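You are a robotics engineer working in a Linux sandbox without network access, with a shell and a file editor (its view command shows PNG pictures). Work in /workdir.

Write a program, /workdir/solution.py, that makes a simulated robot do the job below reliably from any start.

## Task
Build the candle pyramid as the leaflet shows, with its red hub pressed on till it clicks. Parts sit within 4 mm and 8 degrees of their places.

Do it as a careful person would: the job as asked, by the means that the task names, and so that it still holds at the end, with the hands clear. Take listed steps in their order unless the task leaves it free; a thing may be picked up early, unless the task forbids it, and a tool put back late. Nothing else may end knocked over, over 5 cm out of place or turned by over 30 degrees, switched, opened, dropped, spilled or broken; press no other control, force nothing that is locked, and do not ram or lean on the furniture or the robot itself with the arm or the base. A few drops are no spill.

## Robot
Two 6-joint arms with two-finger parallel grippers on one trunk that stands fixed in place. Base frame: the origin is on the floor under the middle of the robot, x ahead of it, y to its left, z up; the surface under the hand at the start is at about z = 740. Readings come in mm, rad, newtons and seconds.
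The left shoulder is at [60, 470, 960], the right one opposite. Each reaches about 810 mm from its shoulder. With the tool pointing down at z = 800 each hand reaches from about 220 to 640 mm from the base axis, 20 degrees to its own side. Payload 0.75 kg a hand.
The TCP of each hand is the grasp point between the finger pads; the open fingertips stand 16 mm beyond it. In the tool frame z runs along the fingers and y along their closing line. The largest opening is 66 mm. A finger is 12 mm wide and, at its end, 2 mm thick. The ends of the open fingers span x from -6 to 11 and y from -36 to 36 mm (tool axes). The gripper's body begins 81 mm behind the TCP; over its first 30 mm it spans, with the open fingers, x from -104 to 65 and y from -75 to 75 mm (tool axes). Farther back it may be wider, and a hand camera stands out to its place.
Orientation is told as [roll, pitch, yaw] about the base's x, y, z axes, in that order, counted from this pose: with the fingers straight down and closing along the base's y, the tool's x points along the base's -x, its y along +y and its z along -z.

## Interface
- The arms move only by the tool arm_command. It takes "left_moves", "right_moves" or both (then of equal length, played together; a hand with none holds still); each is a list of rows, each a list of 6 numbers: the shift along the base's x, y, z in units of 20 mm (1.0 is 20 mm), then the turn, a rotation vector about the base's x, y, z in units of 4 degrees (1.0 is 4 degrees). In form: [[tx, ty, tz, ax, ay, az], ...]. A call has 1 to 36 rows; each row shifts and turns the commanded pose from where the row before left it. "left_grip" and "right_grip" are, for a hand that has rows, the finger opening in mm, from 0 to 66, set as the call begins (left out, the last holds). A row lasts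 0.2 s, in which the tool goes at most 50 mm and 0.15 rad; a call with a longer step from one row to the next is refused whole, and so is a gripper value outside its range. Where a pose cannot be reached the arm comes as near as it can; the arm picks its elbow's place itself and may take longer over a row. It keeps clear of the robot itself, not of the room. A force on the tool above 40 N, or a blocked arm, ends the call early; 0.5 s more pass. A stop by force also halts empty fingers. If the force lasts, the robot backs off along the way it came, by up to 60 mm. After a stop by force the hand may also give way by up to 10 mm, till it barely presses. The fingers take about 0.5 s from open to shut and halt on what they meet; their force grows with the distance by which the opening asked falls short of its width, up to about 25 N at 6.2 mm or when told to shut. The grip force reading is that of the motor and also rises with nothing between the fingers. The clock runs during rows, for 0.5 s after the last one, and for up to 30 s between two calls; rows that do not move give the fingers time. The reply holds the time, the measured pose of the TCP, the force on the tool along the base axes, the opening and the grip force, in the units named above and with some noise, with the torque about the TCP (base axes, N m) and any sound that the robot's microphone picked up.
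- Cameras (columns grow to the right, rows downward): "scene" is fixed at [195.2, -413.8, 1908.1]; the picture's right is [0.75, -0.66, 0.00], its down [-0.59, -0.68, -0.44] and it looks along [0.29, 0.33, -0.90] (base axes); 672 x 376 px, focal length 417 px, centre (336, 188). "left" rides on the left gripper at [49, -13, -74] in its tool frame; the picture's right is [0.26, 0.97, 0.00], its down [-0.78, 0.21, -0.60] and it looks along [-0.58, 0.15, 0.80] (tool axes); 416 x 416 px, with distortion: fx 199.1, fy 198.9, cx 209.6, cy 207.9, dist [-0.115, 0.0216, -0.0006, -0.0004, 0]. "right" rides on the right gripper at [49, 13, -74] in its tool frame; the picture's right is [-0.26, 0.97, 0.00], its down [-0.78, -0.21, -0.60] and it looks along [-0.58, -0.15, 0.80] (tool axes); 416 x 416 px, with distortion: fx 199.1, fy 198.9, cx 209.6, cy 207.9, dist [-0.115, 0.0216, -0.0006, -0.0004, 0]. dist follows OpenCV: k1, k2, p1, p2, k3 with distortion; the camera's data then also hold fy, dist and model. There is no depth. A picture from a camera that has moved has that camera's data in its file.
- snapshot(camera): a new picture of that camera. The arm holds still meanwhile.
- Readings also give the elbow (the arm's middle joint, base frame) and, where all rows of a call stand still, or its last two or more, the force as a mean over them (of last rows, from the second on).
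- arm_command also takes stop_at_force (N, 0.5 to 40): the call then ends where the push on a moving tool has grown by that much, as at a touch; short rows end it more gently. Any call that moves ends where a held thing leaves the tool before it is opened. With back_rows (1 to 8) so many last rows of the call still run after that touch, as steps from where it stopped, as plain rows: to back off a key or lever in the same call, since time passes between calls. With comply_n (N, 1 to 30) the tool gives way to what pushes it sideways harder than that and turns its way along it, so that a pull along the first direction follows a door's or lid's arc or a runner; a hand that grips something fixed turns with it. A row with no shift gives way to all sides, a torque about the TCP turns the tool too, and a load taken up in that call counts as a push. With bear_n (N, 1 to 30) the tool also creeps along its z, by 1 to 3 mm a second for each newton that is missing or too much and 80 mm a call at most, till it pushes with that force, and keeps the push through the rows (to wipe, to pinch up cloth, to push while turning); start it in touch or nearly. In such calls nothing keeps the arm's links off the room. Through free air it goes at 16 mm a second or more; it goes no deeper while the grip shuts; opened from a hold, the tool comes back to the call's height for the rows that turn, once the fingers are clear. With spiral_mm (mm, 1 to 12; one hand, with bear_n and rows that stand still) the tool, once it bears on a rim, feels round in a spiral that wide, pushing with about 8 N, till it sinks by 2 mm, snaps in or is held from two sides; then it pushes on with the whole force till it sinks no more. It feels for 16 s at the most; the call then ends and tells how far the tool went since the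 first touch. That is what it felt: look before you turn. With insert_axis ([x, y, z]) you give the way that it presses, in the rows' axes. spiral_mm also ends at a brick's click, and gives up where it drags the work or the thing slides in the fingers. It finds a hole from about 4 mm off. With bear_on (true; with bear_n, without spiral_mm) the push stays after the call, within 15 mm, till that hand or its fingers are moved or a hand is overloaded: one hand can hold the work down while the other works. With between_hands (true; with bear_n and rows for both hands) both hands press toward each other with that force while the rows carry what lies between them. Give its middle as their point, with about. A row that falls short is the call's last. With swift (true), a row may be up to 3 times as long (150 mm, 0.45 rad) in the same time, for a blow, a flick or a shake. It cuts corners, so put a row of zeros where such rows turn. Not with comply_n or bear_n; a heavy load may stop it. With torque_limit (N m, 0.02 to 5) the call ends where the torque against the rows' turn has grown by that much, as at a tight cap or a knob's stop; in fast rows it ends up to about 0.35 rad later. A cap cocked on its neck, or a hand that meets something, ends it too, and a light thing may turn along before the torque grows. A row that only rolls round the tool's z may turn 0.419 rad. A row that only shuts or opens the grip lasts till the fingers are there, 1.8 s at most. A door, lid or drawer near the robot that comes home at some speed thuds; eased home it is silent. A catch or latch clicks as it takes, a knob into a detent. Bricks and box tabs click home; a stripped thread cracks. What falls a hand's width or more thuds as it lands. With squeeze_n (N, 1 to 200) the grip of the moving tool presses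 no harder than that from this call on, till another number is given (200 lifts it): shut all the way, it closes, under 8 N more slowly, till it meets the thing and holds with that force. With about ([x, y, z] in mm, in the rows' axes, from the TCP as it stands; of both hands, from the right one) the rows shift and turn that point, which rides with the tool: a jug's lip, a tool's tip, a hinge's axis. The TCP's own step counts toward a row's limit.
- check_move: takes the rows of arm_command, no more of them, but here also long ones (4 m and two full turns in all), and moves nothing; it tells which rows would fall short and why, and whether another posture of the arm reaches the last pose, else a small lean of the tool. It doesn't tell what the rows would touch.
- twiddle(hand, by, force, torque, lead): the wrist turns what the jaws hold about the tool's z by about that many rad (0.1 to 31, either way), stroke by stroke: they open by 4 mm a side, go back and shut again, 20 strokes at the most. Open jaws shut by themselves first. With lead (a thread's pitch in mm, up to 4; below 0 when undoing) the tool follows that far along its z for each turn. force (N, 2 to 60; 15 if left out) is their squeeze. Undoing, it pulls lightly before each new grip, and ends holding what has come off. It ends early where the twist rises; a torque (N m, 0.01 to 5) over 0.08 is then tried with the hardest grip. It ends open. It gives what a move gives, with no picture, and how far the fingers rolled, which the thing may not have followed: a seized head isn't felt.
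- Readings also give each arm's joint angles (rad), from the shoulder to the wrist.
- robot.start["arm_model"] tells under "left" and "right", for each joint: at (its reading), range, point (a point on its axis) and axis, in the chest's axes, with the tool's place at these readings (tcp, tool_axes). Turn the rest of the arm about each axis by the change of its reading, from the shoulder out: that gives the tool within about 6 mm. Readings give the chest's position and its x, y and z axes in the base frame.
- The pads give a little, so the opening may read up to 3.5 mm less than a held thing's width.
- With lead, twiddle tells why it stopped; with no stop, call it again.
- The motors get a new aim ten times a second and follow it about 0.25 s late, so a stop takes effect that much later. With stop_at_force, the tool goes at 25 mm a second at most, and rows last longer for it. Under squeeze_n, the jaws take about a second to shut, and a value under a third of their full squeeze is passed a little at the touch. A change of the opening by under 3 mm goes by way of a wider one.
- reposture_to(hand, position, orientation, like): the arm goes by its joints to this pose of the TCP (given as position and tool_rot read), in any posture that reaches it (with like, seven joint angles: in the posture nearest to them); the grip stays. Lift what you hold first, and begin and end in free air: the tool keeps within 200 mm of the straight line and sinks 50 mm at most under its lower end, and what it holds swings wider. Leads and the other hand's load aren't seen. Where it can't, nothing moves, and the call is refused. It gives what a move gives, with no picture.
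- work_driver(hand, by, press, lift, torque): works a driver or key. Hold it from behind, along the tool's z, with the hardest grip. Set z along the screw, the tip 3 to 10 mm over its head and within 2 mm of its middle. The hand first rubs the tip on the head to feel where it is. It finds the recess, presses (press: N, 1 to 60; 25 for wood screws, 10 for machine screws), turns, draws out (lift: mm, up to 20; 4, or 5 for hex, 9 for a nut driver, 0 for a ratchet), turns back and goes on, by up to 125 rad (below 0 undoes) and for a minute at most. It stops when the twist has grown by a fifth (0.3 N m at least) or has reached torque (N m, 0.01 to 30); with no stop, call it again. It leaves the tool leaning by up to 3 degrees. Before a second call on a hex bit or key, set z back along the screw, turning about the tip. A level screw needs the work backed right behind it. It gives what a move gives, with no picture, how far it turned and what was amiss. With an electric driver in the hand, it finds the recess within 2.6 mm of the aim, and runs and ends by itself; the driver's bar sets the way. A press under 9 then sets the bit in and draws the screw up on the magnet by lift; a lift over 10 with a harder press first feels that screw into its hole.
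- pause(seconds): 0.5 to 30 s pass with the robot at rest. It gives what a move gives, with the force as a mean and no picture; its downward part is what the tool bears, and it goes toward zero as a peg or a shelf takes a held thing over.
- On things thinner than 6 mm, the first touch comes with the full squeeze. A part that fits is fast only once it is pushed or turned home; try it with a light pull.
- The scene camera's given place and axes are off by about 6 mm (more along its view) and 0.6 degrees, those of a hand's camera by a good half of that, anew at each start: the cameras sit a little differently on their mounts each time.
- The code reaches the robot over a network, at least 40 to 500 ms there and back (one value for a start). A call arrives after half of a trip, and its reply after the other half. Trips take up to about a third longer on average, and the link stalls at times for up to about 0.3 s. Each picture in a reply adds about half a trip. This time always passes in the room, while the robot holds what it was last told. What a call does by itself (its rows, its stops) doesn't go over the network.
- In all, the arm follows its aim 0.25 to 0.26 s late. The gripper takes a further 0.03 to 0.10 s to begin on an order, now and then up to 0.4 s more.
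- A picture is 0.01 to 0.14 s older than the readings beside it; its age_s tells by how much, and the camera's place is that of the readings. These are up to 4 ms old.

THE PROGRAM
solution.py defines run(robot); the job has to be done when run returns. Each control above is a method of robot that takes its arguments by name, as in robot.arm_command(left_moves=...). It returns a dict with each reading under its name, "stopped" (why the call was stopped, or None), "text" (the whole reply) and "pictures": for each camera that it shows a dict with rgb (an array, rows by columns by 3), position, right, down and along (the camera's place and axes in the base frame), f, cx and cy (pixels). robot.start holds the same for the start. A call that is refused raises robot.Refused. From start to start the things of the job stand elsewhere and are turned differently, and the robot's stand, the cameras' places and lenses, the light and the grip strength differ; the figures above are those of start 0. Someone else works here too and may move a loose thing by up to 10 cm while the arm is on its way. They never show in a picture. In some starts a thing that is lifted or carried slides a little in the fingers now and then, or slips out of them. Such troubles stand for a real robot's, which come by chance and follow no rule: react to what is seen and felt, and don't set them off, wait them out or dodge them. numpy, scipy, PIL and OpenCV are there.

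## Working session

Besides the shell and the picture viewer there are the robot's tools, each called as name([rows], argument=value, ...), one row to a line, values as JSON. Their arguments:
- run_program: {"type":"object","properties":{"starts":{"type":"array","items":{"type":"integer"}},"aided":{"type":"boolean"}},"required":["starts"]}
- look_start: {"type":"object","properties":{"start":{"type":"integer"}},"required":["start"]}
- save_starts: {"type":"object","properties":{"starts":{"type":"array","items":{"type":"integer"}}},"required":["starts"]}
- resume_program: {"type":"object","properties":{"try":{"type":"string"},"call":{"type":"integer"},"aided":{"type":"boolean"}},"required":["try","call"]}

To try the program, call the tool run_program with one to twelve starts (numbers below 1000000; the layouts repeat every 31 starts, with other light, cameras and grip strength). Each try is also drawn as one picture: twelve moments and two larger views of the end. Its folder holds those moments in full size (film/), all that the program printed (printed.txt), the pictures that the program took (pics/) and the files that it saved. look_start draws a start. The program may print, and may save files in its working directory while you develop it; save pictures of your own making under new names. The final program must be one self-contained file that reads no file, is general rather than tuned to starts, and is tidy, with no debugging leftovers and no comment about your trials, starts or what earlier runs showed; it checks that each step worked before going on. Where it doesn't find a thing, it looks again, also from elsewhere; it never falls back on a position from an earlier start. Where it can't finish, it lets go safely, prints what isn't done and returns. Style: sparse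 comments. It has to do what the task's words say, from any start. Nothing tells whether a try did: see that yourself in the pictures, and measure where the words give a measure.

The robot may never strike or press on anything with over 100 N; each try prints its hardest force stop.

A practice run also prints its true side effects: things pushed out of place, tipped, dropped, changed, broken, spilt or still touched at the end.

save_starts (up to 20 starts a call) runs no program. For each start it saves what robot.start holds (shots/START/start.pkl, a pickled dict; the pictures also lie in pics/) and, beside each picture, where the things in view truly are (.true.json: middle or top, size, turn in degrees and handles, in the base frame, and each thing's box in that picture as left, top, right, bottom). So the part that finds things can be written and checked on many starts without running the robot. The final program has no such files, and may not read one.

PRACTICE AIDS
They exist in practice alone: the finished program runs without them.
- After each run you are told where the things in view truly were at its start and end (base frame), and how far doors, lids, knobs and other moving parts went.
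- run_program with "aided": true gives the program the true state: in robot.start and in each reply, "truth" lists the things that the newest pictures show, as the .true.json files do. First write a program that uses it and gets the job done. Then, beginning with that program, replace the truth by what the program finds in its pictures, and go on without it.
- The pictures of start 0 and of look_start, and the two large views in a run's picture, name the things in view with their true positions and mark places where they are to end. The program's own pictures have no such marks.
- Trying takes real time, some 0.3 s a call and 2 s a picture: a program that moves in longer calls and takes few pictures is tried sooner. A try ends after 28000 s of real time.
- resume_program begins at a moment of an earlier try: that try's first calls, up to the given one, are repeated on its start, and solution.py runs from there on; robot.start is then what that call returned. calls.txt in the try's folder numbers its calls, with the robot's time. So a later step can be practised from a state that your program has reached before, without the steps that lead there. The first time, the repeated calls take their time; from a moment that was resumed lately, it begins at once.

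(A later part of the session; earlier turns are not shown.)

```bash
cd /workdir; grep -v "discover\|^  " runs/024_start24/out.txt | sed 's/np\.[a-z0-9]*//g' | cut -c1-190 | sed -n '8,200p' | grep -v "at grip\|closed\|checkpoint"
```

```text
91 over [-0.1  0.  23.7] tilt [-0.3 -0.3] sig 0.3 Fz -4.9 .2>7.4>2.9>3.7>6.5>9.1>2.6 R:tu349/86,ba52/82 L:tu260/94,ba374/78 
91 moved [-0.1  0.  23.7] tilt [-0.3 -0.3] sig 0.3 Fz -4.9  e 
92 pushed [-0.3 -0.4 15.1] tilt [-0.1 -0.2] sig 0.5 Fz 1.9  
94 seen [-0.5 -0.6 14.9] tilt [-0.1 -0. ] sig 0.3 Fz 1.9  R:tu349/86,ba74/79 L:tu278/92,ba324/81 
95 pushed [-1.5 -2.2  1.2] tilt [0.5 0.2] sig 0.5 Fz 3.5  
97 seen [0.5 0.4 1.8] tilt [-1.1 -1.2] sig 0.3 Fz 3.5  R:tu351/89,ba120/75 L:tu310/89,ba240/77 
98 pushed [-3.8 -3.2 -0.8] tilt [0.5 0.3] sig 0.5 Fz 5.4  
100 seen [ 0.2  0.8 -0.7] tilt [-1.9 -2.3] sig 0.3 Fz 5.4  R:tu355/88,ba126/79 L:tu328/88,ba234/78 
105 sits [ 0.46  0.51 -0.97] 2.55
107 pillar [((0.87), 'right', (0)), ((2.24), 'right', (26)), ((0.9), 'right', (0))]
128 lifted 14.2 [-0.43 -0.86  0.58  0.07 -0.42 -0.35]
133 far [ 8.2 -5.1 22.7] tilt [-1.5  0. ] sig 0.4 Fz 2.4 >0.5 R:pi191/61 R:pi145/61 R:pi170/57,ba15/53 L:pi50/82,ba145/73 
138 over [ 0.3 -1.2 18.3] tilt [-0.4  0.3] sig 0.6 Fz -2.4  e5.5>4.4>0.8 R:pi170/60,ba15/40 L:pi46/73,ba147/78 
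143 moved [ 0.7 -0.4 14.7] tilt [-0.1  0.2] sig 0.8 Fz -4.6  e3.5>4.3>3.7>2.6>0.9 
144 pushed [0.6 0.3 4.6] tilt [-0.3  0.4] sig 0.8 Fz 3.3  
146 seen [ 0.6 -0.2  3.7] tilt [-0.4  0.6] sig 0.4 Fz 3.3  R:pi170/60,ba27/55 L:pi60/81,ba134/77 
147 pushed [-1.3 -0.2  0.1] tilt [0.1 0.4] sig 0.5 Fz 4.7  
149 seen [-0.3 -0.2  0.3] tilt [-0.4  0.5] sig 0.4 Fz 4.7  R:pi172/59,ba21/61 L:pi68/75,ba130/80 
154 sits [-0.76 -0.42  0.13] 0.52
157 pillar [((0.89), 'right', (0)), ((0.92), 'right', (0))]
176 lifted 14.3 [-0.01 -0.75  0.21  0.54 -0.22 -0.31]
180 far [ 2.8 -0.9 26. ] tilt [-0.4  0.1] sig 0.3 Fz 1.9 .6>0.6>1.2>0.9 R:pi160/76 R:pi212/72,ba110/83 L:pi64/92,ba166/87 
183 over [ 0.7  0.7 17.4] tilt [ 0.2 -0.2] sig 0.3 Fz 1.4  e0.8 R:pi209/66,ba94/79 L:pi70/87,ba168/86 
190 moved [-0.2 -0.7 15.4] tilt [-0.1 -0.2] sig 0.7 Fz -4.7  e3.2>2.1>2.2>1.1>1.1>2.2>0.8 
191 pushed [1.2 0.6 5.9] tilt [-0.3 -0.1] sig 0.7 Fz 2.4  
193 seen [ 0.7 -0.5  6.4] tilt [-0.3  0.4] sig 0.3 Fz 2.4  R:pi210/65,ba79/78 L:pi45/100,ba157/85 
194 pushed [-0.6 -1.1  1. ] tilt [0.1 0.1] sig 0.4 Fz 5.1  
196 seen [ 0.1 -1.   0.3] tilt [-0.4  0.1] sig 0.3 Fz 5.1  R:pi219/59,ba74/78 L:pi42/97,ba156/84 
201 sits [ 0.26 -0.72  0.24] 0.17
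203 pillar [((0.91), 'right', (0))]
232 lifted 14.4 [-0.23  0.86  0.02 -0.66  0.28  0.32]
236 far [ 3.4 -4.6 28.7] tilt [-0.1 -0.5] sig 0.4 Fz 1.7 .4>0.6>0.9>1.6 R:pi240/71 R:pi188/75,ba128/76 L:pi27/66,ba102/84 
241 over [-0.5  0.1 17.7] tilt [ 0.  -0.3] sig 0.3 Fz -2.8  e3.9>3.5>1.0 R:pi208/77,ba123/73 L:pi29/75,ba99/82 
244 moved [-0.2 -0.6 15.4] tilt [-0.1 -0. ] sig 0.6 Fz -4.3  e3.9>1.9>0.7 
245 pushed [0.1 0.7 4.5] tilt [-0.3 -0.2] sig 0.6 Fz 2.7  
247 seen [0.9 0.6 3.8] tilt [-0.  -0.2] sig 0.4 Fz 2.7  R:pi211/72,ba121/74 L:ba93/87,pi28/64 
248 pushed [ 0.8  0.1 -0.8] tilt [-0.6 -0.1] sig 0.5 Fz 5.4  
250 seen [0.7 0.5 0.3] tilt [-1.1 -1. ] sig 0.5 Fz 5.4  R:pi207/71,ba122/77 L:ba85/87,pi30/60 
255 sits [0.67 0.45 0.83] 0.35
257 yoke [((1.23), 'right', (10))]
271 lifted 12.7 [-0.19  0.02 -0.01  0.38  0.03  0.12]
276 far [ 1.4 -4.4 68.1] tilt [-1.2 -0.4] yaw 1.2 sig 0.4 Fz 1.7 79,tu120/81,pi20/85,ba132/86,pi101/88,pi85/97 L:yo189/89,tu136/87,pi85/82,pi91/84,ba102/83,pi69/81 
276 shaft [('turntable', array([  1.1,  -0.2, 227.1])), ('pillar', array([  1.1,  69.4, 182.8])), ('pillar', array([-60.9, -35.9, 182.4])), ('pillar', array([ 61.9, -35.8, 182.1]))]
281 thread [ 0.5 -1.  65.2] tilt [-0.2  0.1] yaw 0.5 sig 0.3 Fz -3.7 /81,tu124/79,pi15/80,ba125/88,pi99/79,pi85/90 L:yo189/88,tu135/88,pi87/80,pi91/87,ba99/86,pi70/85 
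281 shaft [('turntable', array([  1. ,  -0.3, 227.2])), ('pillar', array([  1. ,  69.3, 182.8])), ('pillar', array([-60.9, -35.9, 182.4])), ('pillar', array([ 61.8, -36. , 182.1]))]
284 thread [ 0.8 -0.4 61.8] tilt [-0.3  0.1] yaw 0.4 sig 0.3 Fz 2.6 81,tu127/79,pi16/93,ba126/87,pi101/79,pi76/93 L:yo186/87,tu133/86,pi85/76,pi91/84,ba99/87,pi67/86 
284 shaft [('turntable', array([  0.9,  -0.4, 227.2])), ('pillar', array([  0.9,  69.2, 182.9])), ('pillar', array([-60.9, -36. , 182.3])), ('pillar', array([ 61.7, -36.1, 182.1]))]
287 thread [ 0.9 -0.5 47.8] tilt [-0.2  0. ] yaw 0.5 sig 0.3 Fz 3.8 74,tu118/77,pi26/65,ba133/86,pi108/80,pi65/92 L:yo169/88,tu122/89,pi85/77,pi92/85,ba100/87,pi66/80 
292 over [-0.   0.9 17.7] tilt [-0.3 -0.1] yaw 0.4 sig 0.3 Fz 3.6 80,tu142/74,pi49/63,ba158/86,pi100/84,pi51/98 L:yo150/94,tu125/87,pi72/76,pi83/86,ba100/86,pi48/68 
294 moved [ 0.4 -0.2 14.6] tilt [-0.4 -0.1] yaw 0.5 sig 0.4 Fz 1.3  e1.1>0.6 
295 pushed [ 1.  -0.2  3.4] tilt [-0.4 -0.2] yaw 0.6 sig 0.5 Fz 1.6  
297 seen [ 0.7 -0.4  3.9] tilt [-0.4 -0.4] yaw 0.4 sig 0.3 Fz 1.6 /70,yo116/87,pi62/70,ba169/87,pi95/77,pi51/74 L:tu127/87,yo150/92,pi66/80,pi76/86,ba91/83,pi30/63 
298 pushed [-1.3 -0.3  1.1] tilt [-0.  0.] yaw 0.6 sig 0.4 Fz 6.7  
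300 seen [-0.  -0.7  1. ] tilt [ 0.2 -0.4] yaw 0.5 sig 0.3 Fz 6.7 /69,yo114/78,pi72/73,ba168/87,pi94/73,pi51/90 L:tu125/88,yo141/92,pi69/79,pi75/86,ba90/80,pi32/71 
305 sits [ 0.82 -0.81  0.9 ] 0.41
307 candle [((2.26), 'left', (6)), ((inf), 'left', (0)), ((1.2), 'left', (2))]
322 lifted 12.5 [-0.91  0.08  0.02 -0.09 -0.14  0.15]
327 far [ 0.3 -1.7 29.4] tilt [-1.1  1.3] sig 0.3 Fz 1.8 1>1.1 L:ca12/100 L:ca24/87 L:ba106/66,ca87/94 R:ba148/89,ca32/100 
331 over [ 0.9  1.1 19.8] tilt [-0.1  0.2] sig 0.3 Fz 2.0  e6.6>0.4 L:ba117/71,ca90/86 R:ba142/91,ca34/100 
336 moved [-0.5 -0.3 17. ] tilt [-0.2  0.1] sig 0.6 Fz -2.7  e4.0>4.6>2.3>2.3>0.6 
337 pushed [ 0.2 -0.1 11.7] tilt [-0.1  0.3] sig 0.7 Fz 4.9  
339 seen [-0.2  0.1 12.5] tilt [-0.1  0.4] sig 0.4 Fz 4.9  L:ba114/79,ca68/95 R:ba130/89,ca26/100 
342 over [ 0.9  0.2 15.5] tilt [-0.4  0.6] sig 0.3 Fz -3.7  L:ba118/78,ca81/92 R:ba139/92,ca33/96 
343 moved [-0.2 -0.2 17.7] tilt [0.  0.3] sig 0.4 Fz -3.8  e0.8 
344 pushed [ 0.5  1.3 15.2] tilt [ 0.1 -0.3] sig 0.5 Fz 7.0  
346 seen [ 0.4  1.4 14.9] tilt [ 0.3 -0.4] sig 0.3 Fz 7.0  L:ba117/70,ca81/95 R:ba133/90,ca28/100 
349 over [ 2.6  0.8 16.9] tilt [ 0.  -0.1] sig 0.3 Fz -4.9  L:ba115/73,ca82/93 R:ba137/89,ca36/100 
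351 moved [ 0.1  0.  15.9] tilt [-0.2  0.1] sig 0.5 Fz -4.7  e2.3>1.1 
352 pushed [-1.4  1.8 13.9] tilt [-0.1 -0.4] sig 0.5 Fz 5.4  
354 seen [-0.2  1.7 14.6] tilt [-1.2 -0.1] sig 0.3 Fz 5.4  L:ba117/75,ca82/90 R:ba135/88,ca32/100 
357 over [ 0.6  3.1 19.1] tilt [-1.5 -0.5] sig 0.3 Fz -5.1  L:ba117/67,ca92/83 R:ba143/88,ca33/100 
362 moved [ 0.8 -0.1 17. ] tilt [-0.   0.1] sig 0.6 Fz 1.9  e2.2>2.2>2.1>2.0>0.7 
363 pushed [0.2 0.7 9.3] tilt [-0.1 -0.1] sig 0.7 Fz 3.0  
365 seen [0.2 0.4 9.9] tilt [-0.6  0. ] sig 0.4 Fz 3.0  L:ba123/81,ca62/91 R:ba128/93,ca26/96 
366 pushed [-0.5  0.6  2.1] tilt [ 0.2 -0.1] sig 0.5 Fz 7.3  
368 seen [0.1 0.3 1.8] tilt [ 0.3 -0.2] sig 0.4 Fz 7.3  L:ba136/77,ca51/92 R:ba127/88,ca24/100 
369 pushed [-2.1  1.7  2.1] tilt [ 0.6 -0.5] sig 0.5 Fz 10.6  
371 seen [-0.3  0.3  1.7] tilt [-0.9  0.6] sig 0.4 Fz 10.6  L:ba145/77,ca51/98 R:ba126/91,ca26/96 
372 pushed [-2.2  3.5  1.8] tilt [ 1.  -1.1] sig 0.5 Fz 12.0  
374 seen [-0.1  0.3  1.8] tilt [-1.6  2. ] sig 0.4 Fz 12.0  L:ba151/78,ca55/96 R:ba126/92,ca26/100 
379 sits [-0.16 -0.58  1.88] 0.35
381 hub [((0.87), 'right', (4))]
403 lifted 62.7 [-1.64  0.28  0.2   0.32 -0.02  0.61]
407 far [ 5.1 -1.3 31.1] tilt [ 0.1 -0.6] sig 0.4 Fz 0.2 0 R:yo149/84,tu46/91,ba34/76,pi36/86,hu197/89 L:yo154/90,tu58/93,pi75/73,pi41/70,ba71/95,hu180/86 
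414 over [ 0.   1.2 20.3] tilt [ 0.4 -0.1] sig 0.4 Fz -0.6 8 R:yo165/79,tu52/94,ba34/58,pi25/56,hu206/91 L:yo140/94,tu56/91,pi77/68,pi42/76,ba72/94,hu169/85 
416 moved [-0.   0.7 18.1] tilt [ 0.4 -0.3] sig 0.5 Fz -2.7  e1.1>1.1 
417 pushed [-0.7 -0.2  8.4] tilt [0.5 0. ] sig 0.6 Fz 2.2  
419 seen [-0.5 -1.4  9. ] tilt [0.5 0.2] sig 0.6 Fz 2.2  R:yo165/76,tu60/85,ba31/48,pi31/61,hu199/89 L:yo109/83,tu50/94,pi69/75,pi42/71,ba70/94,hu159/84 
420 !! heard='snap'heard: snap 
420 pushed [ 2.7 -2.6  8.6] tilt [-0.6  1.1] sig 0.6 Fz 8.8  heard='snap'heard: snap
422 seen [ 0.4 -1.7  7.2] tilt [-0.1  0.6] sig 0.6 Fz 8.8  R:yo171/73,tu53/88,ba31/54,pi32/50,hu199/87 L:yo105/80,tu53/96,pi69/68,pi44/75,ba70/95,hu160/86 heard='snap'heard: snap
423 pushed [ 3.6 -2.9  6.9] tilt [-1.1  1.5] sig 0.6 Fz 10.4  
425 seen [ 0.4 -1.6  7.6] tilt [0.1 0.6] sig 0.5 Fz 10.4  R:yo171/77,tu55/89,ba30/60,pi28/64,hu190/92 L:yo93/79,tu55/94,pi69/68,pi43/69,ba69/94,hu167/86 
426 pushed [ 4.4 -4.1  7.5] tilt [-1.2  2. ] sig 0.7 Fz 13.4  
428 seen [ 0.8 -2.4  7.7] tilt [0.4 0.5] sig 0.6 Fz 13.4 /80,tu53/90,pi10/100,ba19/57,pi33/66,hu161/90 L:yo83/73,tu52/94,pi68/66,pi42/61,ba69/97,hu171/84 
433 sits [-3.65  2.15  6.59] 0.41
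435 vane [((1.65), 'left', (13)), ((1.26), 'left', (1)), ((1.01), 'left', (3)), ((1.68), 'left', (1)), ((1.43), 'left', (13)), ((1.55), 'left', (10))]
445 lifted 8.1 [-0.91 -0.28 -0.59  0.74 -0.02 -0.1 ]
449 retraced vane [ -7.6    0.13 -12.93   0.     0.     0.  ] [  0.05  -2.49 -14.94  -0.62  -1.25  -2.45] 0.62
449 far [ 1.8 -2.1 29.9] tilt [-1.  -0.8] yaw -4.0 sig 1.3 Fz -3.4 va142/71 L:va97/76 L:yo24/79,va96/78,hu200/80 R:yo149/93,va104/62,tu148/81,pi97/89,ba107/89,pi22/81,hu169/89 
453 over [-0.2  1.1 24.1] tilt [ 0.3 -0.3] yaw 2.3 sig 0.7 Fz -4.9  e3.0>2.0 L:yo36/77,va97/81,hu224/73 R:yo154/94,tu150/82,va113/38,pi97/94,ba108/86,pi18/83,hu159/89 
457 moved [ 0.3  0.4 17.3] tilt [-0.1 -0.1] yaw -0.2 sig 0.9 Fz 2.3  e3.7>3.3>3.2>2.8 
458 pushed [ 0.4  1.1 17.5] tilt [-1.2 -0.3] yaw -0.3 sig 0.9 Fz 6.9  
460 retraced vane [0. 0. 0. 0. 0. 0.] [-0.19 -0.78 -1.26  1.4  -2.31  1.85] 0.66
460 seen [-1.  -1.3 16.9] tilt [-1.3 -3.2] yaw 1.7 sig 1.3 Fz 6.9  L:yo32/78,va96/71,hu241/74 R:yo156/94,tu154/81,va99/65,pi101/88,ba110/92,pi21/71,hu146/86 
463 over [-0.6  2.1 25.1] tilt [-1.9  0. ] yaw -0.1 sig 0.7 Fz -5.3  L:yo30/70,va96/78,hu220/74 R:yo155/96,tu155/81,va108/64,pi99/88,ba109/91,pi22/68,hu162/87 
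468 moved [-0.4  0.6 19.7] tilt [-0.1 -0.3] yaw -0.2 sig 0.9 Fz -3.9  e6.3>1.5>1.8>3.8>0.8 
469 pushed [ 1.2 -0.5 15.8] tilt [-0.8 -0.3] yaw -0.3 sig 0.9 Fz 7.4  
471 retraced vane [ 7.53 -0.11 12.97  0.    0.    0.  ] [ 2.35  4.24 12.37  0.05 -1.71  1.04] 0.66
471 seen [-1.9  6.5 14.1] tilt [-1.3 -1.5] yaw 0.5 sig 1.6 Fz 7.4  L:yo28/85,va90/76,hu240/77 R:yo153/96,tu155/79,va93/65,pi99/88,ba112/91,pi22/72,hu162/76 
472 pushed [ 3.5 -0.7 11.3] tilt [-2.1  0.1] yaw -0.1 sig 1.6 Fz 6.7  
473 retraced vane [-0.19  0.   -2.35  0.    8.   -0.  ] [-4.17 -4.31  3.97 -1.96  0.62 -0.23] 0.91
474 seen [ 0.4  3.6 15. ] tilt [4.7 3.4] yaw -0.6 sig 0.7 Fz 6.7  L:yo24/95,va88/90,hu239/74 R:yo157/96,va89/57,tu140/80,pi89/82,ba116/86,pi11/100,hu171/83 
476 pushed [ 1.1  1.7 -2.5] tilt [-0.8 -0.3] yaw -0.2 sig 0.9 Fz 4.3  
478 seen [-1.3  3.3  0.9] tilt [-0.5  0.4] yaw -0.1 sig 0.7 Fz 4.3  L:yo28/89,va53/94,hu274/77 R:yo155/96,tu147/82,va40/77,pi100/89,ba119/86,hu147/78 
483 sits [-1.2   3.4   0.24] 2.4
485 vane [((1.85), 'left', (13)), ((inf), 'left', (0)), ((inf), 'left', (0)), ((1.43), 'left', (13)), ((1.56), 'left', (10))]
502 retraced vane [-1.73  0.    0.54  0.   -8.   -0.  ] [-4.21  0.88 -1.42 -3.65  4.08 -2.82] 0.88
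502 lifted 8.0 [ 0.32  0.81  4.45  1.07 -3.97  4.5 ]
505 retraced vane [-2.36  0.    0.54  0.   -8.   -0.  ] [ 2.93  4.55  2.57 -5.49 -2.58  0.21] 0.8
506 retraced vane [ 3.12  0.56 -2.44  0.    0.    0.  ] [ 0.53  0.85 -3.84 -4.7   8.91  3.03] 0.98
506 retraced hub [ 0.    0.    0.   -0.21 -0.17 -6.99] [ 2.42 -1.64  0.54  0.21 -1.    5.78] 0.81
506 far [ 3.1  5.4 35.1] tilt [ 3.6 -2.5] yaw 2.8 sig 1.9 Fz 0.9 87 L:va50/80,yo48/81,pi58/65,ba13/100,hu56/76 R:yo63/77,pi12/66,va53/98,hu73/80 
509 retraced vane [ 10.58   0.17 -10.63   0.     0.     0.  ] [ 2.89  4.69 -2.83 -0.03 -0.16  0.27] 0.93
510 retraced vane [0. 0. 0. 0. 0. 0.] [ -1.88  -3.55 -11.96  -0.79  -0.49   0.14] 0.97
510 over [-1.4 -3.2 25.9] tilt [0.2 1.2] yaw -0.3 sig 1.9 Fz -4.8 1.5 L:va57/92,yo48/89,pi40/75,ba23/86,hu77/81 R:yo66/81,pi10/30,va38/97,pi14/85,hu82/67 
512 moved [ 0.2  0.5 18.9] tilt [-0.3  0.6] yaw -0.4 sig 1.9 Fz 0.5  e3.2>1.2 
513 pushed [-1.6  1.4 17.8] tilt [0.2 1. ] yaw -0.4 sig 2.0 Fz 5.8  
515 seen [-1.6  1.8 17.5] tilt [0.8 2.3] yaw -1.1 sig 0.4 Fz 5.8  L:va78/78,yo46/82,pi39/61,ba25/64,hu87/75 R:yo67/79,pi9/55,pi9/100,va44/84,hu82/78 
518 over [-1.2  1.3 21.8] tilt [0.4 2.8] yaw -1.6 sig 0.4 Fz -2.8  L:va69/84,yo48/83,pi39/79,ba25/80,hu82/78 R:yo61/83,pi10/80,pi14/100,va43/88,hu83/75 
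525 moved [-0.3 -0.6 19.3] tilt [-0.2  0.7] yaw -0.6 sig 0.8 Fz 0.2  e2.1>0.6>7.2>5.1>5.2>3.2>1.0 
526 pushed [-1.3 -0.9 16.7] tilt [0.5 1.1] yaw -0.1 sig 0.8 Fz 4.9  
528 seen [-2.5  4.8 15.9] tilt [-0.3  3.1] yaw -0.4 sig 0.8 Fz 4.9  L:va75/82,yo46/84,pi55/38,ba28/64,hu85/74 R:yo63/84,pi8/100,pi12/100,va43/83,hu85/77 
530 retraced vane [ 2.77  0.33 -2.87  0.    0.    0.  ] [ 1.23  1.6  -0.1   0.89 -0.47 -0.21] 0.86
531 over [-1.5  3.3 21.6] tilt [-0.3  2.4] yaw -0.8 sig 2.2 Fz -6.1  L:va70/85,yo44/84,pi36/72,ba27/77,hu78/76 R:yo70/75,va42/88,hu93/74 
533 moved [ 0.1 -0.  19.6] tilt [0.1 0.7] yaw -0.7 sig 2.2 Fz -3.7  e1.4>0.4 
534 pushed [-1.8  0.7 17.2] tilt [0.3 1.1] yaw -0.5 sig 2.2 Fz 0.1  
535 retraced vane [ 2.76  0.24 -2.88  0.    0.    0.  ] [ 1.83  0.73  0.47  0.01 -1.13 -0.1 ] 0.79
536 seen [-4.7  1.2 17.3] tilt [0.2 2.3] yaw -0.5 sig 0.4 Fz 0.1  L:va71/78,yo48/83,pi45/33,ba29/58,hu81/77 R:yo69/78,va44/86,hu88/64 
538 retraced vane [ 2.73  0.3  -2.9   0.    0.    0.  ] [ 1.39  1.31 -0.23  0.15 -0.27  0.03] 0.8
539 over [-3.8  2.4 21.6] tilt [-0.5  1.6] yaw -0.7 sig 2.1 Fz -4.2  L:va71/80,yo41/90,pi33/51,ba27/66,hu69/84 R:yo69/75,va38/89,hu93/72 
543 moved [-0.7 -1.2 20.3] tilt [-0.1  0.6] yaw -0.4 sig 2.2 Fz -5.0  e1.0>2.0>1.1>0.7 
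544 pushed [-0.  -2.5 16.6] tilt [0.3 1.2] yaw 0.2 sig 2.2 Fz 4.8  
545 retraced vane [ 10.33   0.81 -10.85   0.     0.     0.  ] [ 3.91  2.78 -4.53  2.06  0.52  0.01] 0.85
546 seen [-1.  -5.  17.4] tilt [0.8 2.3] yaw 0.8 sig 2.6 Fz 4.8  L:va60/85,yo49/83,pi50/62,ba27/88,hu82/76 R:yo70/68,va39/82,hu83/62 
548 retraced pillar [0. 0. 0. 0. 0. 0.] [-1.25 -2.15  1.8  -1.49  0.83  0.05] 0.84
549 over [-2.8 -5.1 24.3] tilt [0.8 3.3] yaw -0.7 sig 0.3 Fz -6.2  L:va75/72,yo44/86,pi56/83,ba27/74,hu77/80 R:yo66/77,va34/97,hu88/69 
550 moved [ 0.6  0.2 20.5] tilt [-0.1  0.7] yaw -0.6 sig 0.5 Fz -3.7  e0.7 
551 pushed [ 1.8 -2.2  4.2] tilt [-0.2  0.4] yaw 0.1 sig 0.6 Fz 3.9  
553 seen [-0.9 -0.5  3.8] tilt [-1.5  0.7] yaw -0.4 sig 0.4 Fz 3.9 0/73,yo56/75,tu11/81,pi62/74,ba32/65,hu102/74 R:yo75/69,tu12/50,va41/87,hu83/73 
554 pushed [-0.1 -1.4  2.5] tilt [0.2 1.1] yaw -0.3 sig 0.6 Fz 2.6  
556 seen [-0.7 -0.1  1.1] tilt [-0.2  0.3] yaw -0.8 sig 0.4 Fz 2.6 79/69,yo56/82,tu9/88,pi64/76,ba28/71,hu108/72 R:yo81/76,tu11/54,pi8/87,pi8/87,va44/90,hu84/61 
561 sits [-0.69  1.05 -1.15] 3.17
cpu 160.975526968 calls 561
```

View /workdir/runs/024_start24/film.png

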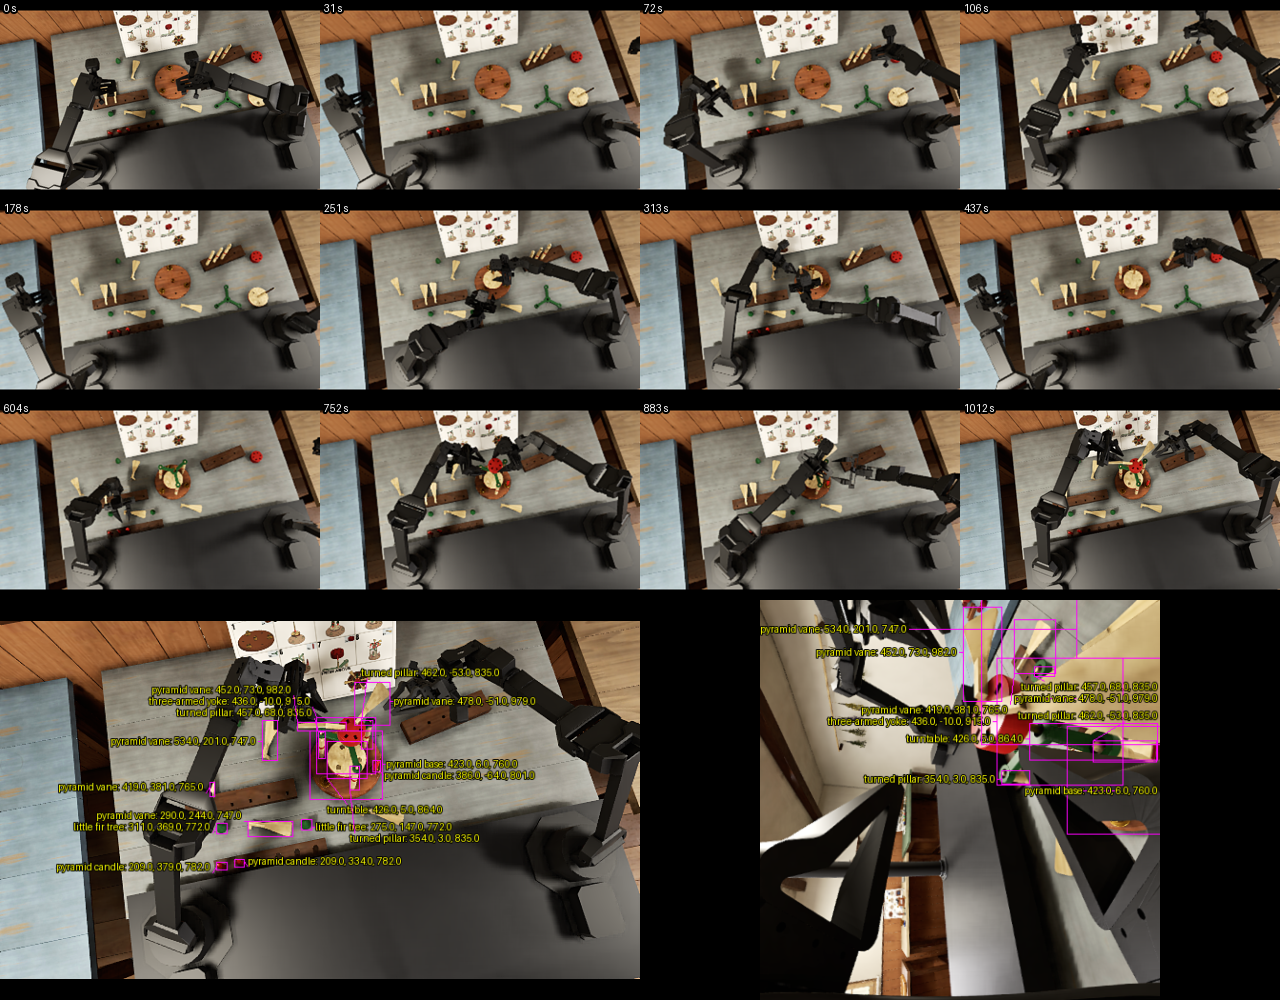

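```bash
cd /workdir; for s in 0 2; do echo == $s; grep -v "discover\|^  " runs/024_start$s/out.txt | sed 's/np\.[a-z0-9]*//g' | grep "sits\|!!\|\[((\|seen\|retr\|Trouble\|cpu" | sed 's/ sig [0-9.]* Fz/ Fz/; s/ [LR]:.*//; s/ \/[0-9].*//' | cut -c1-110 | sed -n '/yoke/,$p'; done; tail -12 runs/024_start0/out.txt | cut -c1-150
```

```text
== 0
198 yoke [((1.07), 'right', (10))]
== checkpoint 208 t=378 cpu 60
233 retraced pillar [0. 0. 0. 0. 0. 0.] [ 0.24  0.56  5.16  1.67 -0.65 -0.01] 0.7
233 retraced pillar [0. 0. 0. 0. 0. 0.] [-0.18  0.02  2.37  2.1  -0.03 -0.01] 0.82
234 seen [ 0.4 -0.4  4.5] tilt [-0.2  0.3] yaw -119.4 Fz 2.5
237 seen [-0.2  0.   1. ] tilt [ 0.1 -0.1] yaw -119.4 Fz 6.1
242 sits [-0.06 -0.67  0.57] 0.34
== checkpoint 242 t=423 cpu 71
244 candle [((inf), 'left', (0)), ((0.91), 'left', (2)), ((0.94), 'left', (2))]
== checkpoint 259 t=454 cpu 73
262 retraced candle [-5.59  0.    3.33 -0.   -8.    0.  ] [-5.9   0.5  -2.1   0.33  7.13 -0.12] 0.86
267 retraced candle [-5.53  0.    3.49 -0.   -8.    0.  ] [-2.7   1.3  -4.1   1.53  5.    0.26] 0.89
274 seen [ 4.9  2.5 16.1] tilt [-0.4  0.5] Fz 8.0 
287 seen [ 4.5  1.6 16.1] tilt [-1.1 -1.1] Fz 5.8 
296 seen [ 2.8  5.6 16. ] tilt [-1.  -0.1] Fz 2.9 
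308 seen [-0.1  0.1  6.7] tilt [0.4 1. ] Fz 1.8 
311 seen [0.5 0.8 1.7] tilt [0.7 0.4] Fz 8.7 
314 seen [0.6 0.7 1.9] tilt [1.3 1.8] Fz 10.8 
317 seen [0.4 0.7 0.8] tilt [2.5 4.6] Fz 14.1 
322 sits [ 0.08 -0.05  1.92] 0.14
== checkpoint 322 t=537 cpu 82
324 hub [((0.93), 'right', (4))]
== checkpoint 334 t=566 cpu 83
353 seen [-0.4  2.3  8.1] tilt [0.1 0.3] Fz 2.9 9/91,tu51/90,pi63/63,ba41/87,pi77/77,hu224/85
354 !! heard='snap'heard: snap 
356 seen [-0.5  3.1  6.4] tilt [ 0.1 -0. ] Fz 5.0 1/90,tu43/90,pi62/62,ba43/86,pi76/77,hu217/83
359 seen [0.3 2.8 6.1] tilt [ 0.5 -0.1] Fz 7.8 5/90,tu42/90,pi60/61,ba37/89,pi77/77,hu192/79
362 seen [0.4 3.5 6.3] tilt [0.4 0.3] Fz 9.2 15/91,tu39/92,pi49/71,ba32/90,pi70/82,hu72/81
367 sits [-2.27 -0.43  5.19] 0.52
== checkpoint 367 t=623 cpu 94
370 vane [((1.72), 'left', (11)), ((inf), 'left', (0)), ((1.08), 'left', (1)), ((1.39), 'left', (1)), ((inf), 
376 retraced vane [0. 0. 0. 0. 0. 0.] [-1.83  0.17  1.65  2.35  0.61 -0.37] 0.82
== checkpoint 386 t=657 cpu 95
395 retraced vane [-2.85 -0.05 -2.8   0.    0.    0.  ] [-1.54 -2.92 -1.39 -0.45  3.16 -3.51] 0.65
403 retraced yoke [0. 0. 0. 0. 0. 0.] [ 1.14 -6.98  0.77  1.12 -1.05  0.5 ] 0.78
404 retraced vane [6.71 0.08 6.   0.   0.   0.  ] [ 3.33  1.18  9.83  0.31  5.53 -3.29] 0.69
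404 seen [-14.8  13.1  16.7] tilt [-0.1  3.8] yaw -0.9 Fz 7.5 
406 retraced vane [-1.06  0.   -1.65 -0.    8.    0.  ] [-2.57 -2.34  2.08 -1.33 -5.46  3.79] 0.61
417 retraced vane [ 0.92  0.    1.73  0.   -8.   -0.  ] [-2.01 -2.42  2.43  9.2  -0.01 -0.53] 0.7
417 seen [ 1.4 -5.  17.6] tilt [-0.3 -8.9] yaw 3.5 Fz 7.9 
419 retraced yoke [0. 0. 0. 0. 0. 0.] [ 1.74 -0.3   0.06 -1.87 -2.86 -2.86] 0.61
420 retraced vane [-7.21 -0.62 -5.35  0.    0.    0.  ] [-2.06 -3.57 -6.48  2.83 -1.87  0.2 ] 0.75
424 retraced vane [0. 0. 0. 0. 0. 0.] [ 2.24  4.32 -3.14 -1.64  1.73 -0.58] 0.76
425 retraced vane [-12.13  -1.22  -8.74   0.     0.     0.  ] [ -2.45  -1.78 -11.94  -1.29   4.67  -0.7 ] 0.68
425 seen [-0.4 -2.7 10.6] tilt [-0.5  6.8] yaw -1.1 Fz 4.6 
427 retraced hub [ 0.    0.    0.   -0.12  0.05  7.  ] [ 3.02  1.94 -0.41 -0.64  1.36 -5.08] 0.63
428 retraced vane [-7.42  0.15 -5.09  0.    0.    0.  ] [-4.19 -0.99 -5.86 -0.97  4.46  1.39] 0.79
428 seen [-2.7 -5.7  4.3] tilt [1.  2.9] yaw 1.9 Fz 3.6 
431 seen [-2.4 -2.3  2.3] tilt [ 0.9 -1.3] yaw 0.6 Fz 7.7 
434 seen [-1.9 -3.9  3.8] tilt [0.2 0.7] yaw -1.5 Fz 9.5 
439 sits [-1.33 -1.74  1.91] 1.99
== checkpoint 439 t=764 cpu 133
442 vane [((2.4), 'left', (11)), ((inf), 'left', (0)), ((inf), 'left', (0)), ((inf), 'left', (0)), ((1.71), 'l
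== checkpoint 457 t=802 cpu 134
464 retraced vane [-1.68  0.   -0.27  0.   -8.    0.  ] [ 0.86 -2.32  4.23  3.58 -2.48  0.92] 0.82
465 retraced vane [ 7.11  1.53 13.12  0.    0.    0.  ] [-0.77  6.94  7.31  4.56  6.85  1.32] 0.82
470 retraced vane [2.34 0.16 3.24 0.   0.   0.  ] [ 0.67 -7.01  9.29 -3.59 -4.13 -0.7 ] 0.81
471 retraced vane [ 7.65  1.1  12.85  0.    0.    0.  ] [-2.98  6.6  10.4   3.6   4.78  0.78] 0.86
471 seen [-1.   1.7 15.5] tilt [ 0.3 -0.6] yaw -0.1 Fz 2.5 4,tu13/100,pi82/78,ba20/100,pi21/100,hu140/79
473 retraced vane [-1.89  0.   -0.07  0.   -8.    0.  ] [ 0.02 -2.97  6.27  2.22 -2.55 -1.16] 0.76
474 retraced vane [ 1.46  0.    0.9  -0.    8.   -0.  ] [-0.15  3.52 -4.42 -2.25  1.29  0.37] 0.78
481 retraced vane [ -3.85   0.    -0.88   0.   -18.     0.  ] [-0.32 -2.43  6.36  1.73 -1.68 -0.58] 0.67
482 retraced vane [1.25 0.33 3.79 0.   0.   0.  ] [-0.89  5.88 -3.51  6.36  6.95 -0.41] 0.84
482 seen [ 2.4  0.3 16.2] tilt [ 9.5 -0.9] yaw -0.0 Fz 2.5
484 retraced vane [-4.09 -0.28 -8.01  0.    0.    0.  ] [-2.5  -0.92 -0.17 -5.03 -3.99  0.63] 0.79
484 retraced hub [ 0.    0.    0.   -0.02 -0.06 -7.  ] [ 0.8   5.28 -0.02 -0.73  0.25  5.93] 0.84
490 retraced vane [-1.17  0.   -0.69  0.   -8.    0.  ] [ 1.41 -3.24  5.15 -7.26  3.44  0.54] 0.84
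491 retraced vane [-1.95  0.71 -8.76  0.    0.    0.  ] [ -1.37   1.33 -14.55   3.05  -2.96  -0.25] 0.86
491 seen [ 1.5 -2.7 15.7] tilt [12.6 -1.9] yaw 1.2 Fz 1.7 9/93,tu44/90,pi80/75,pi57/94,ba51/96,hu105/79
493 retraced vane [ 0.96 -0.03  3.88  0.    0.    0.  ] [ 1.81 -4.73  7.38 -1.93  5.6   0.03] 0.82
494 retraced vane [-1.03  0.43 -3.84  0.    0.    0.  ] [-1.79  4.79 -6.23  2.18 -7.29 -0.35] 0.79
dev.Trouble: out of reach
cpu 155.99976227 calls 494
== 2
215 yoke [((0.85), 'right', (10))]
== checkpoint 225 t=557 cpu 74
242 retraced pillar [0. 0. 0. 0. 0. 0.] [-0.92 -0.5   3.72  0.48  0.23  0.01] 0.78
248 seen [-0.5  0.1  4.8] tilt [-0.4  0.5] yaw 0.3 Fz 3.2
251 retraced pillar [0. 0. 0. 0. 0. 0.] [-1.47 -0.38  3.82 -0.11  0.   -0.  ] 0.82
251 seen [-1.  1.  1.] tilt [-0.1 -0.5] yaw 0.1 Fz 7.9 73,yo103/95,pi63/73,ba131/80,pi69/86,pi44/100
256 sits [-0.76  0.2   0.76] 0.18
== checkpoint 256 t=613 cpu 86
258 candle [((2.23), 'right', (6)), ((0.9), 'left', (2)), ((1.22), 'left', (4))]
== checkpoint 274 t=656 cpu 87
277 retraced candle [ -7.17   0.    13.51  -0.   -18.     0.  ] [ 2.8  -7.27 -3.52 -8.11 -3.01 -0.54] 0.93
278 retraced candle [-7.12  0.04 -5.51  0.    0.    0.  ] [-0.44 -4.63 -4.39 -7.07 -2.01 -0.16] 0.97
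292 seen [ 0.4  3.3 15.3] tilt [-0.5 -1. ] Fz 5.4 
300 retraced candle [7.81 0.03 4.47 0.   0.   0.  ] [ 0.18 -0.34  0.05 -3.02 -0.38 -0.01] 0.93
301 seen [ 0.3 -0.3 -1.8] tilt [-1.1  0.1] Fz 2.7 
304 seen [-1.   0.2 -2.9] tilt [ 1.4 -0.5] Fz 3.8 
309 sits [-0.57 -0.58  1.29] 0.22
== checkpoint 309 t=717 cpu 95
311 hub [((0.85), 'right', (2))]
== checkpoint 323 t=754 cpu 96
336 seen [ 0.5 -0.4  9.2] tilt [-0.4 -0.1] Fz 3.6
337 !! heard='snap'heard: snap 
339 seen [ 2.4 -4.3  8. ] tilt [ 0.1 -0.4] Fz 12.5 0/81,tu50/84,pi55/78,pi93/77,ba42/97,hu263/86
342 seen [ 1.  -5.1  9. ] tilt [-0.6 -0.6] Fz 14.2 2/79,tu44/79,pi57/71,pi96/88,ba44/97,hu258/88
344 retraced yoke [0. 0. 0. 0. 0. 0.] [-2.82  4.23 -0.58 -0.08  0.18  0.14] 0.71
345 retraced hub [ -9.41  -0.15 -11.68   0.     0.     0.  ] [ -2.2    4.72 -10.42  -0.18   1.23  -0.46] 0.96
345 seen [ 2.3 -9.3  9.9] tilt [-1. -2.] Fz 18.1 0/71,tu38/76,pi52/75,pi94/81,ba46/93,hu242/87
350 sits [ 0.   -4.   11.44] 1.76
== checkpoint 350 t=814 cpu 107
352 vane [((1.79), 'left', (10)), ((inf), 'left', (0)), ((1.31), 'left', (1)), ((1.69), 'left', (1)), ((inf), 
374 retraced vane [-1.39  0.   -1.06 -0.   -8.   -0.  ] [-1.37 -4.12  2.38  3.05  0.43  1.47] 0.81
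== checkpoint 374 t=863 cpu 109
379 retraced pillar [0. 0. 0. 0. 0. 0.] [-2.17  0.97  3.07 -0.18  0.03 -0.04] 0.78
380 retraced vane [-1.72  0.03 -3.61  0.    0.    0.  ] [-3.87  8.52 -6.12  4.08  0.36 -1.22] 0.79
384 retraced vane [0. 0. 0. 0. 0. 0.] [ 0.58 -2.89  5.09 -2.67  3.26  0.86] 0.78
390 seen [ 1.2 -0.2 17. ] tilt [ 1.7 -0.2] yaw -0.7 Fz 7.7
392 retraced vane [0. 0. 0. 0. 0. 0.] [ 0.56 -2.    3.69 -2.6   3.18  1.12] 0.77
398 seen [ 0.8 -0.3 16.9] tilt [ 2.6 -0. ] yaw -0.3 Fz 11.6
408 seen [ 0.3 -0.8 17.3] tilt [ 1.  -0.7] yaw -1.0 Fz 2.9
415 seen [ 2.5 -2.2 17.2] tilt [2.1 0.5] yaw 0.3 Fz 10.9
417 retraced vane [0. 0. 0. 0. 0. 0.] [ 0.18 -2.15  3.71 -2.59  2.76  0.84] 0.76
424 seen [ 1.7 -0.4 17.2] tilt [2.5 0.2] yaw -0.9 Fz 6.5
426 retraced vane [1.97 0.02 3.48 0.   0.   0.  ] [ 1.29 -3.2   6.24 -2.13  4.18  1.18] 0.76
434 seen [ 2.8 -0.  17. ] tilt [2.9 0.1] yaw -0.6 Fz 11.9
436 retraced vane [-1.97 -0.02 -3.48  0.    0.    0.  ] [-0.31 -1.    1.32 -3.31  1.64  1.2 ] 0.78
442 seen [-1.9  4.9 17.2] tilt [1.2 1.1] yaw -1.1 Fz 4.4 0/88,tu10/100,pi47/80,ba18/94,pi34/91,hu99/73
444 retraced vane [0. 0. 0. 0. 0. 0.] [ 0.01 -2.71  4.6  -2.66  1.92  1.18] 0.8
450 retraced vane [ 4.14 -0.28  7.99  0.    0.    0.  ] [-2.74  2.24 -3.37  3.28 -0.97 -2.09] 0.95
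450 seen [-0.7  1.1  8.8] tilt [0.1 0.8] yaw -1.1 Fz 10.9
452 retraced vane [-1.79  0.   -0.16 -0.   -8.   -0.  ] [ 3.62 -2.47  9.71  4.7   6.72  1.78] 0.8
453 seen [-2.8 -0.2  1.4] tilt [1.4 0.4] yaw 0.6 Fz 0.6 20/88,tu17/94,pi56/85,ba14/42,pi24/83,hu72/94
458 sits [-0.74 -0.9   0.3 ] 2.73
== checkpoint 458 t=1041 cpu 148
461 vane [((1.8), 'left', (10)), ((inf), 'left', (0)), ((inf), 'left', (0)), ((1.7), 'left', (1)), ((inf), 'le
463 retraced vane [0. 0. 0. 0. 0. 0.] [-4.15 -0.61  2.68 -2.3   1.12 -0.46] 0.83
== checkpoint 479 t=1087 cpu 148
dev.Trouble: the seat is out of reach
cpu 147.771950859 calls 479
  File "/workdir/src/h_motion.py", line 111, in reach
    if not self.slide(arm, goal, step):
           ~~~~~~~~~~^^^^^^^^^^^^^^^^^
  File "/workdir/devrun.py", line 43, in slide
    r=super().slide(arm,*a,**k)
  File "/workdir/src/h_motion.py", line 104, in slide
    return self.play(arm, self.line(arm, goal, step), **options)
                          ~~~~~~~~~^^^^^^^^^^^^^^^^^
  File "/workdir/src/h_motion.py", line 100, in line
    raise Trouble("out of reach")
dev.Trouble: out of reach
cpu 155.99976227 calls 494
```

```bash
cd /workdir; cat t27.py zo.py pf.py
```

```text
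from zo import *
ims=[]
for a in sys.argv[1:]:
    run,i,kind=a.split(':'); p=pics(run,lambda j,r:j==int(i))[0]; ims.append(zoom(p,refit(p,kind)[0],480))
sheet(ims,cols=3)
"zoomed refits: green = borne out, red = not"
from dev import *
def refit(p,kind,shift=None,sig=(2,1.5)):
    C=[(k,b) for k,b in enumerate(p.bodies) if b[0]==kind and k in p.r['fits'] and p.r['fits'][k][0]>20]
    k,b=max(C,key=lambda c:p.r['fits'][c[0]][0]); fix=lambda s,x:(s,x*Pose((0,0,-4)) if shift and s is TURNTABLE else x)
    sc=[fix(b[1],b[2])]+[fix(s,x) for s,x in p.solids if x is not b[2]]
    return Fit(p,sc,0,variances(*sig)),sc
def zoom(p,f,size=560,pad=12):
    o=f.outline; r,w,_=o.misfit(p.pose,f.pose,p.f[0],.8); uv=p.project(f.pose(o.points)); lo,hi=uv.min(0)-pad,uv.max(0)+pad; c=(lo+hi)/2; s=size/max(hi-lo)
    A=np.array([[s,0,size/2-c[0]*s],[0,s,size/2-c[1]*s]]); im=cv2.warpAffine(gam(bgr(p),.7),A,(size,size),flags=cv2.INTER_CUBIC)
    for (u,v),ok,found in zip(uv*s+A[:,2],(w>0)&(np.abs(r)<1),w>0): cv2.circle(im,(int(u*16),int(v*16)),18,(0,255,0) if ok else (255,0,255) if found else (0,0,255),-1,cv2.LINE_AA,4)
    im=cv2.rotate(im,cv2.ROTATE_180); cv2.putText(im,'%d%s %d %.2f'%(p.i,p.name[0],f.count,f.support),(2,14),0,.5,(0,255,255),1); return im
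if __name__=='__main__':
    if os.path.exists('v/a.png'): os.remove('v/a.png')
    ims=[]
    for a in sys.argv[1:]:
        run,i,kind=a.split(':'); p=pics(run,lambda j,r:j==int(i))[0]; ims.append(zoom(p,refit(p,kind,run[:3]<'016')[0]))
    sheet(ims,cols=3)
"parametric shape fit from logged pictures: pf.py kind far 'glob'..."
from dev import *
from scipy.spatial import cKDTree
def m_tree(d): return Shape(Lathe([(0,0,CREAM),(d['t']-1,0),(d['t'],1),(d['t'],d['z0'],GREEN),(14,d['z0']),(14,d['z1']),(d['a'],d['z2']),(d['b'],d['z2']),(d['c'],d['z3']),(d['e'],d['z3']),(.6,64),(0,64)]))
def m_turntable(d): return Shape(
    Lathe([(0,0,BRASS),(3,0),(4,1),(4,d['d0']),(0,d['d0'])]),
    Lathe([(0,d['d0'],CREAM),(52-d['ch'],d['d0']),(52,d['d0']+d['ch']),(52,d['r0'],RED),(52,d['r1'],CREAM),(52,d['d1']-d['ch']),(52-d['ch'],d['d1']),(0,d['d1'])]),
    Lathe([(0,d['d1'],CREAM),(d['s'],d['d1']),(d['s'],d['n0']),(d['nr'],d['n1']),(d['br'],d['bz']),(d['tr'],d['tz']),(0,d['tz'])]),
    Lathe([(0,d['tz'],BRASS),(d['sh'],d['tz']),(d['sh'],d['sz']),(d['tip'],d['sz']),(d['tip'],205),(1,208),(0,208)]),
    *[spot(d['hr'],d['d1'],xy) for xy in ring(d['R'],0)])
def m_base(d):
    h=d['h']
    return Shape(Lathe([(0,0,WOOD),(100-d['c0'],0),(100,d['c0']),(100,h-d['ch']),(100-d['cr'],h),(0,h)]),
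        Lathe([(d['br'],h,BRASS),(d['br'],40),(d['bh'],40,DARK),(0,40)]),
        *[spot(d['hr'],h,xy) for xy in ring(d['P'],90)],
        *[Lathe([(d['d0'],h,BRASS),(d['dr'],h+d['dh']),(d['cu'],h+d['dh']),(d['cu'],d['ct']),(d['ci'],d['ct'],DARK),(0,d['ct'])],xy) for xy in ring(d['R'],30)])
def m_pillar(d): return Shape(Lathe([(0,0,CREAM),(d['p0'],0),(d['pr'],d['pz']),(d['pr'],d['z0']),(8,d['z0']),(8,d['a']),(d['nr'],d['nz']),(d['r1'],d['c']),(d['r2'],d['b0'],RED),(d['r2'],d['b1'],CREAM),(d['r1'],d['C']),(d['nr'],d['NZ']),(8,d['A']),(8,d['z1']),(d['PR'],d['z1']),(d['PR'],d['PZ']),(d['P0'],174),(0,174)]))
def m_yoke(d): return Shape(Lathe([(0,0,GREEN),(d['c'],0),(d['c'],10),(d['ch'],10,DARK),(0,10)]),
        *[Lathe([(0,0,GREEN),(d['e'],0),(d['e'],10),(d['eh'],10,DARK),(0,10)],xy) for xy in ring(70,90)],
        *[box((d['c']-3,65),(-d['w'],d['w']),(d['z0'],d['z1']),GREEN,Pose(R=rot_z((90+120*k)*DEG))) for k in range(3)])
def m_candle(d): return Shape(Lathe([(0,0,RED),(d['r0'],0),(7,d['z0']),(7,d['z1']),(d['r1'],d['z2']),(0,d['z2'])]))
def m_hub(d): return Shape(Lathe([(0,0,RED),(d['r']-d['c0'],0),(d['r'],d['c0']),(d['r'],d['h']-d['c1']),(d['r']-d['c1'],d['h']),(0,d['h'])]),
            *[box((d['R']-d['l'],d['R']+d['l']),(-d['w'],d['w']),(d['h']-.1,d['h']+.05),DARK,Pose(R=rot_z(k*np.pi/3))) for k in range(6)])
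def m_vane(d): return Shape(box((d['x0'],40),(-d['w'],d['w']),(0,d['h']),CREAM),box((-d['pl'],d['pl']),(-d['pw'],d['pw']),(-d['pz'],0),CREAM),
    Convex(Pose((0,0,d['zc']),rot_x(d['roll']*3*DEG))([(x,sd*y,z) for x,y in ((d['xa'],d['ya']),(d['xb'],d['yb']),(d['xc'],d['yc']),(d['x0']+116,d['yd'])) for sd in (-1,1) for z in (-d['t'],d['t'])]),CREAM))
MODELS=dict(tree=[m_tree,dict(t=6.3,z0=16,z1=24,a=7.5,z2=34,b=11,c=4.5,z3=48,e=8)],
  turntable=[m_turntable,dict(d0=24,ch=1,r0=27.5,r1=34.5,d1=38,s=7,n0=102,nr=5.8,n1=105,br=7.3,bz=114,tr=5.5,tz=124,sh=4,sz=196,tip=2.5,hr=6.8,R=34.3)],
  base=[m_base,dict(h=19.7,c0=2,ch=2.7,cr=3,br=8.8,bh=5.4,hr=4.1,P=70,d0=14,dr=16,dh=2.3,cu=9.5,ct=36,ci=7.4,R=80)],
  pillar=[m_pillar,dict(p0=2,pr=3.8,pz=3,z0=12,a=26,nr=6.5,nz=29,r1=7.5,c=36,r2=7.5,b0=81,b1=92,C=138,NZ=145,A=148,z1=162,PR=3.8,PZ=171,P0=2)],
  yoke=[m_yoke,dict(c=15,ch=6.7,e=10,eh=5.5,w=6.1,z0=.5,z1=9.5)],
  candle=[m_candle,dict(r0=6,z0=1,z1=68,r1=2,z2=75)],
  hub=[m_hub,dict(r=30,c0=.5,c1=.5,h=26,R=20.5,l=4.5,w=3)],
  vane=[m_vane,dict(x0=-6,w=4,h=8,pl=4.2,pw=2.7,pz=17,zc=4,roll=35/3,xa=36,ya=5,xb=104,yb=22,xc=108.5,yc=20.5,yd=17,t=1.3)])
def shape_slopes(p,o,pose,J,shapes):
    eye=pose.local(p.pose.p); g=J[:,:3]@pose.R
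    def near(sh):
        E=[pc.edges(eye,0.7) for pc in sh.pieces]; X,T=(np.concatenate(a) for a in zip(*E)); T=T/norm(T,axis=1,keepdims=True)
        k=cKDTree(X).query(o.points,4)[1]; d=X[k]-o.points[:,None]; d-=T[k]*(d*T[k]).sum(2,keepdims=True)
        cost=norm(d,axis=2)+3*np.abs((T[k]*g[:,None]).sum(2))/norm(g,axis=1)[:,None]
        d=d[np.arange(len(d)),cost.argmin(1)]; return (d*g).sum(1)*(norm(d,axis=1)<0.45)
    return np.stack([near(sh)/0.15 for sh in shapes],1)
def gather(kind,far,globs,most=40):
    V=[]
    for run in (r[5:] for g in globs for r in sorted(glob.glob('runs/'+g))):
        def want(i,r): return r['name']!='scene' and any(isinstance(k,int) and r['bodies'][k][0]==kind and f[0]>40 and f[1]>.35 and norm(f[3][0]-r['pose'][0])<far for k,f in r['fits'].items())
        for p in pics(run,want):
            fix=lambda s,x:(s,x*Pose((0,0,-4)) if run[:3]<'016' and s is TURNTABLE else x)
            for k,f in p.r['fits'].items():
                if isinstance(k,int) and p.bodies[k][0]==kind and f[0]>40 and f[1]>.35 and norm(f[3][0]-p.pose.p)<far:
                    b=p.bodies[k]; V.append([p,fix(b[1],b[2])[1],fix(b[1],b[2])[1],[fix(s,x) for s,x in p.solids if x is not b[2]]])
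    return [V[i] for i in np.random.default_rng(0).permutation(len(V))[:most]]
def solve(kind,V,fixed=(),its=(3.5,3,2,2,1.5),sig=(2,1.0)):
    f,d=MODELS[kind]; free=[a for a in d if a not in fixed]; n=len(free); d0=dict(d); P0=np.linalg.inv(variances(*sig))
    for reach in its:
        sh=f(d); PS=[f({**d,a:d[a]+.15}) for a in free]; H=np.eye(n)/1.5**2; g=H@np.array([d[a]-d0[a] for a in free]); back=[]; R=[]
        for v in V:
            p,x,x0,rest=v; o=Outline(p,[(sh,x)]+rest,0)
            if len(o.points)<10: continue
            o.search(p,reach); r,w,J=o.misfit(p.pose,x,p.f[0],reach/2.5); R+=list((w>0)&(np.abs(r)<1)); w=w*2
            A=np.hstack([J,shape_slopes(p,o,x,J,PS)]); aw=A.T@w; den=w.sum()+30
            M=A.T*w@A-np.outer(aw,aw)/den; b=A.T@(w*r)-aw*(w@r)/den; M[:6,:6]+=P0; b[:6]+=P0@x0.twist_to(x)
            K=np.linalg.inv(M[:6,:6]); H+=M[6:,6:]-M[6:,:6]@K@M[:6,6:]; g+=b[6:]-M[6:,:6]@K@b[:6]; back.append((v,K,M[:6,6:],b[:6]))
        C=np.linalg.inv(H); dx=np.clip(-C@g,-1.5,1.5)
        for v,K,M,b in back: v[1]=v[1].moved(-K@(b+M@dx))
        for a,e in zip(free,dx): d[a]=float(d[a]+e)
    print(kind,len(V),'views support %.2f'%np.mean(R),' '.join('%s=%.1f(%.2f)'%(a,d[a],s) for a,s in zip(free,np.sqrt(np.diag(C)))))
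if __name__=='__main__':
    kind,*fixed=sys.argv[1].split(','); solve(kind,gather(kind,float(sys.argv[2]),sys.argv[3:]),fixed)
```

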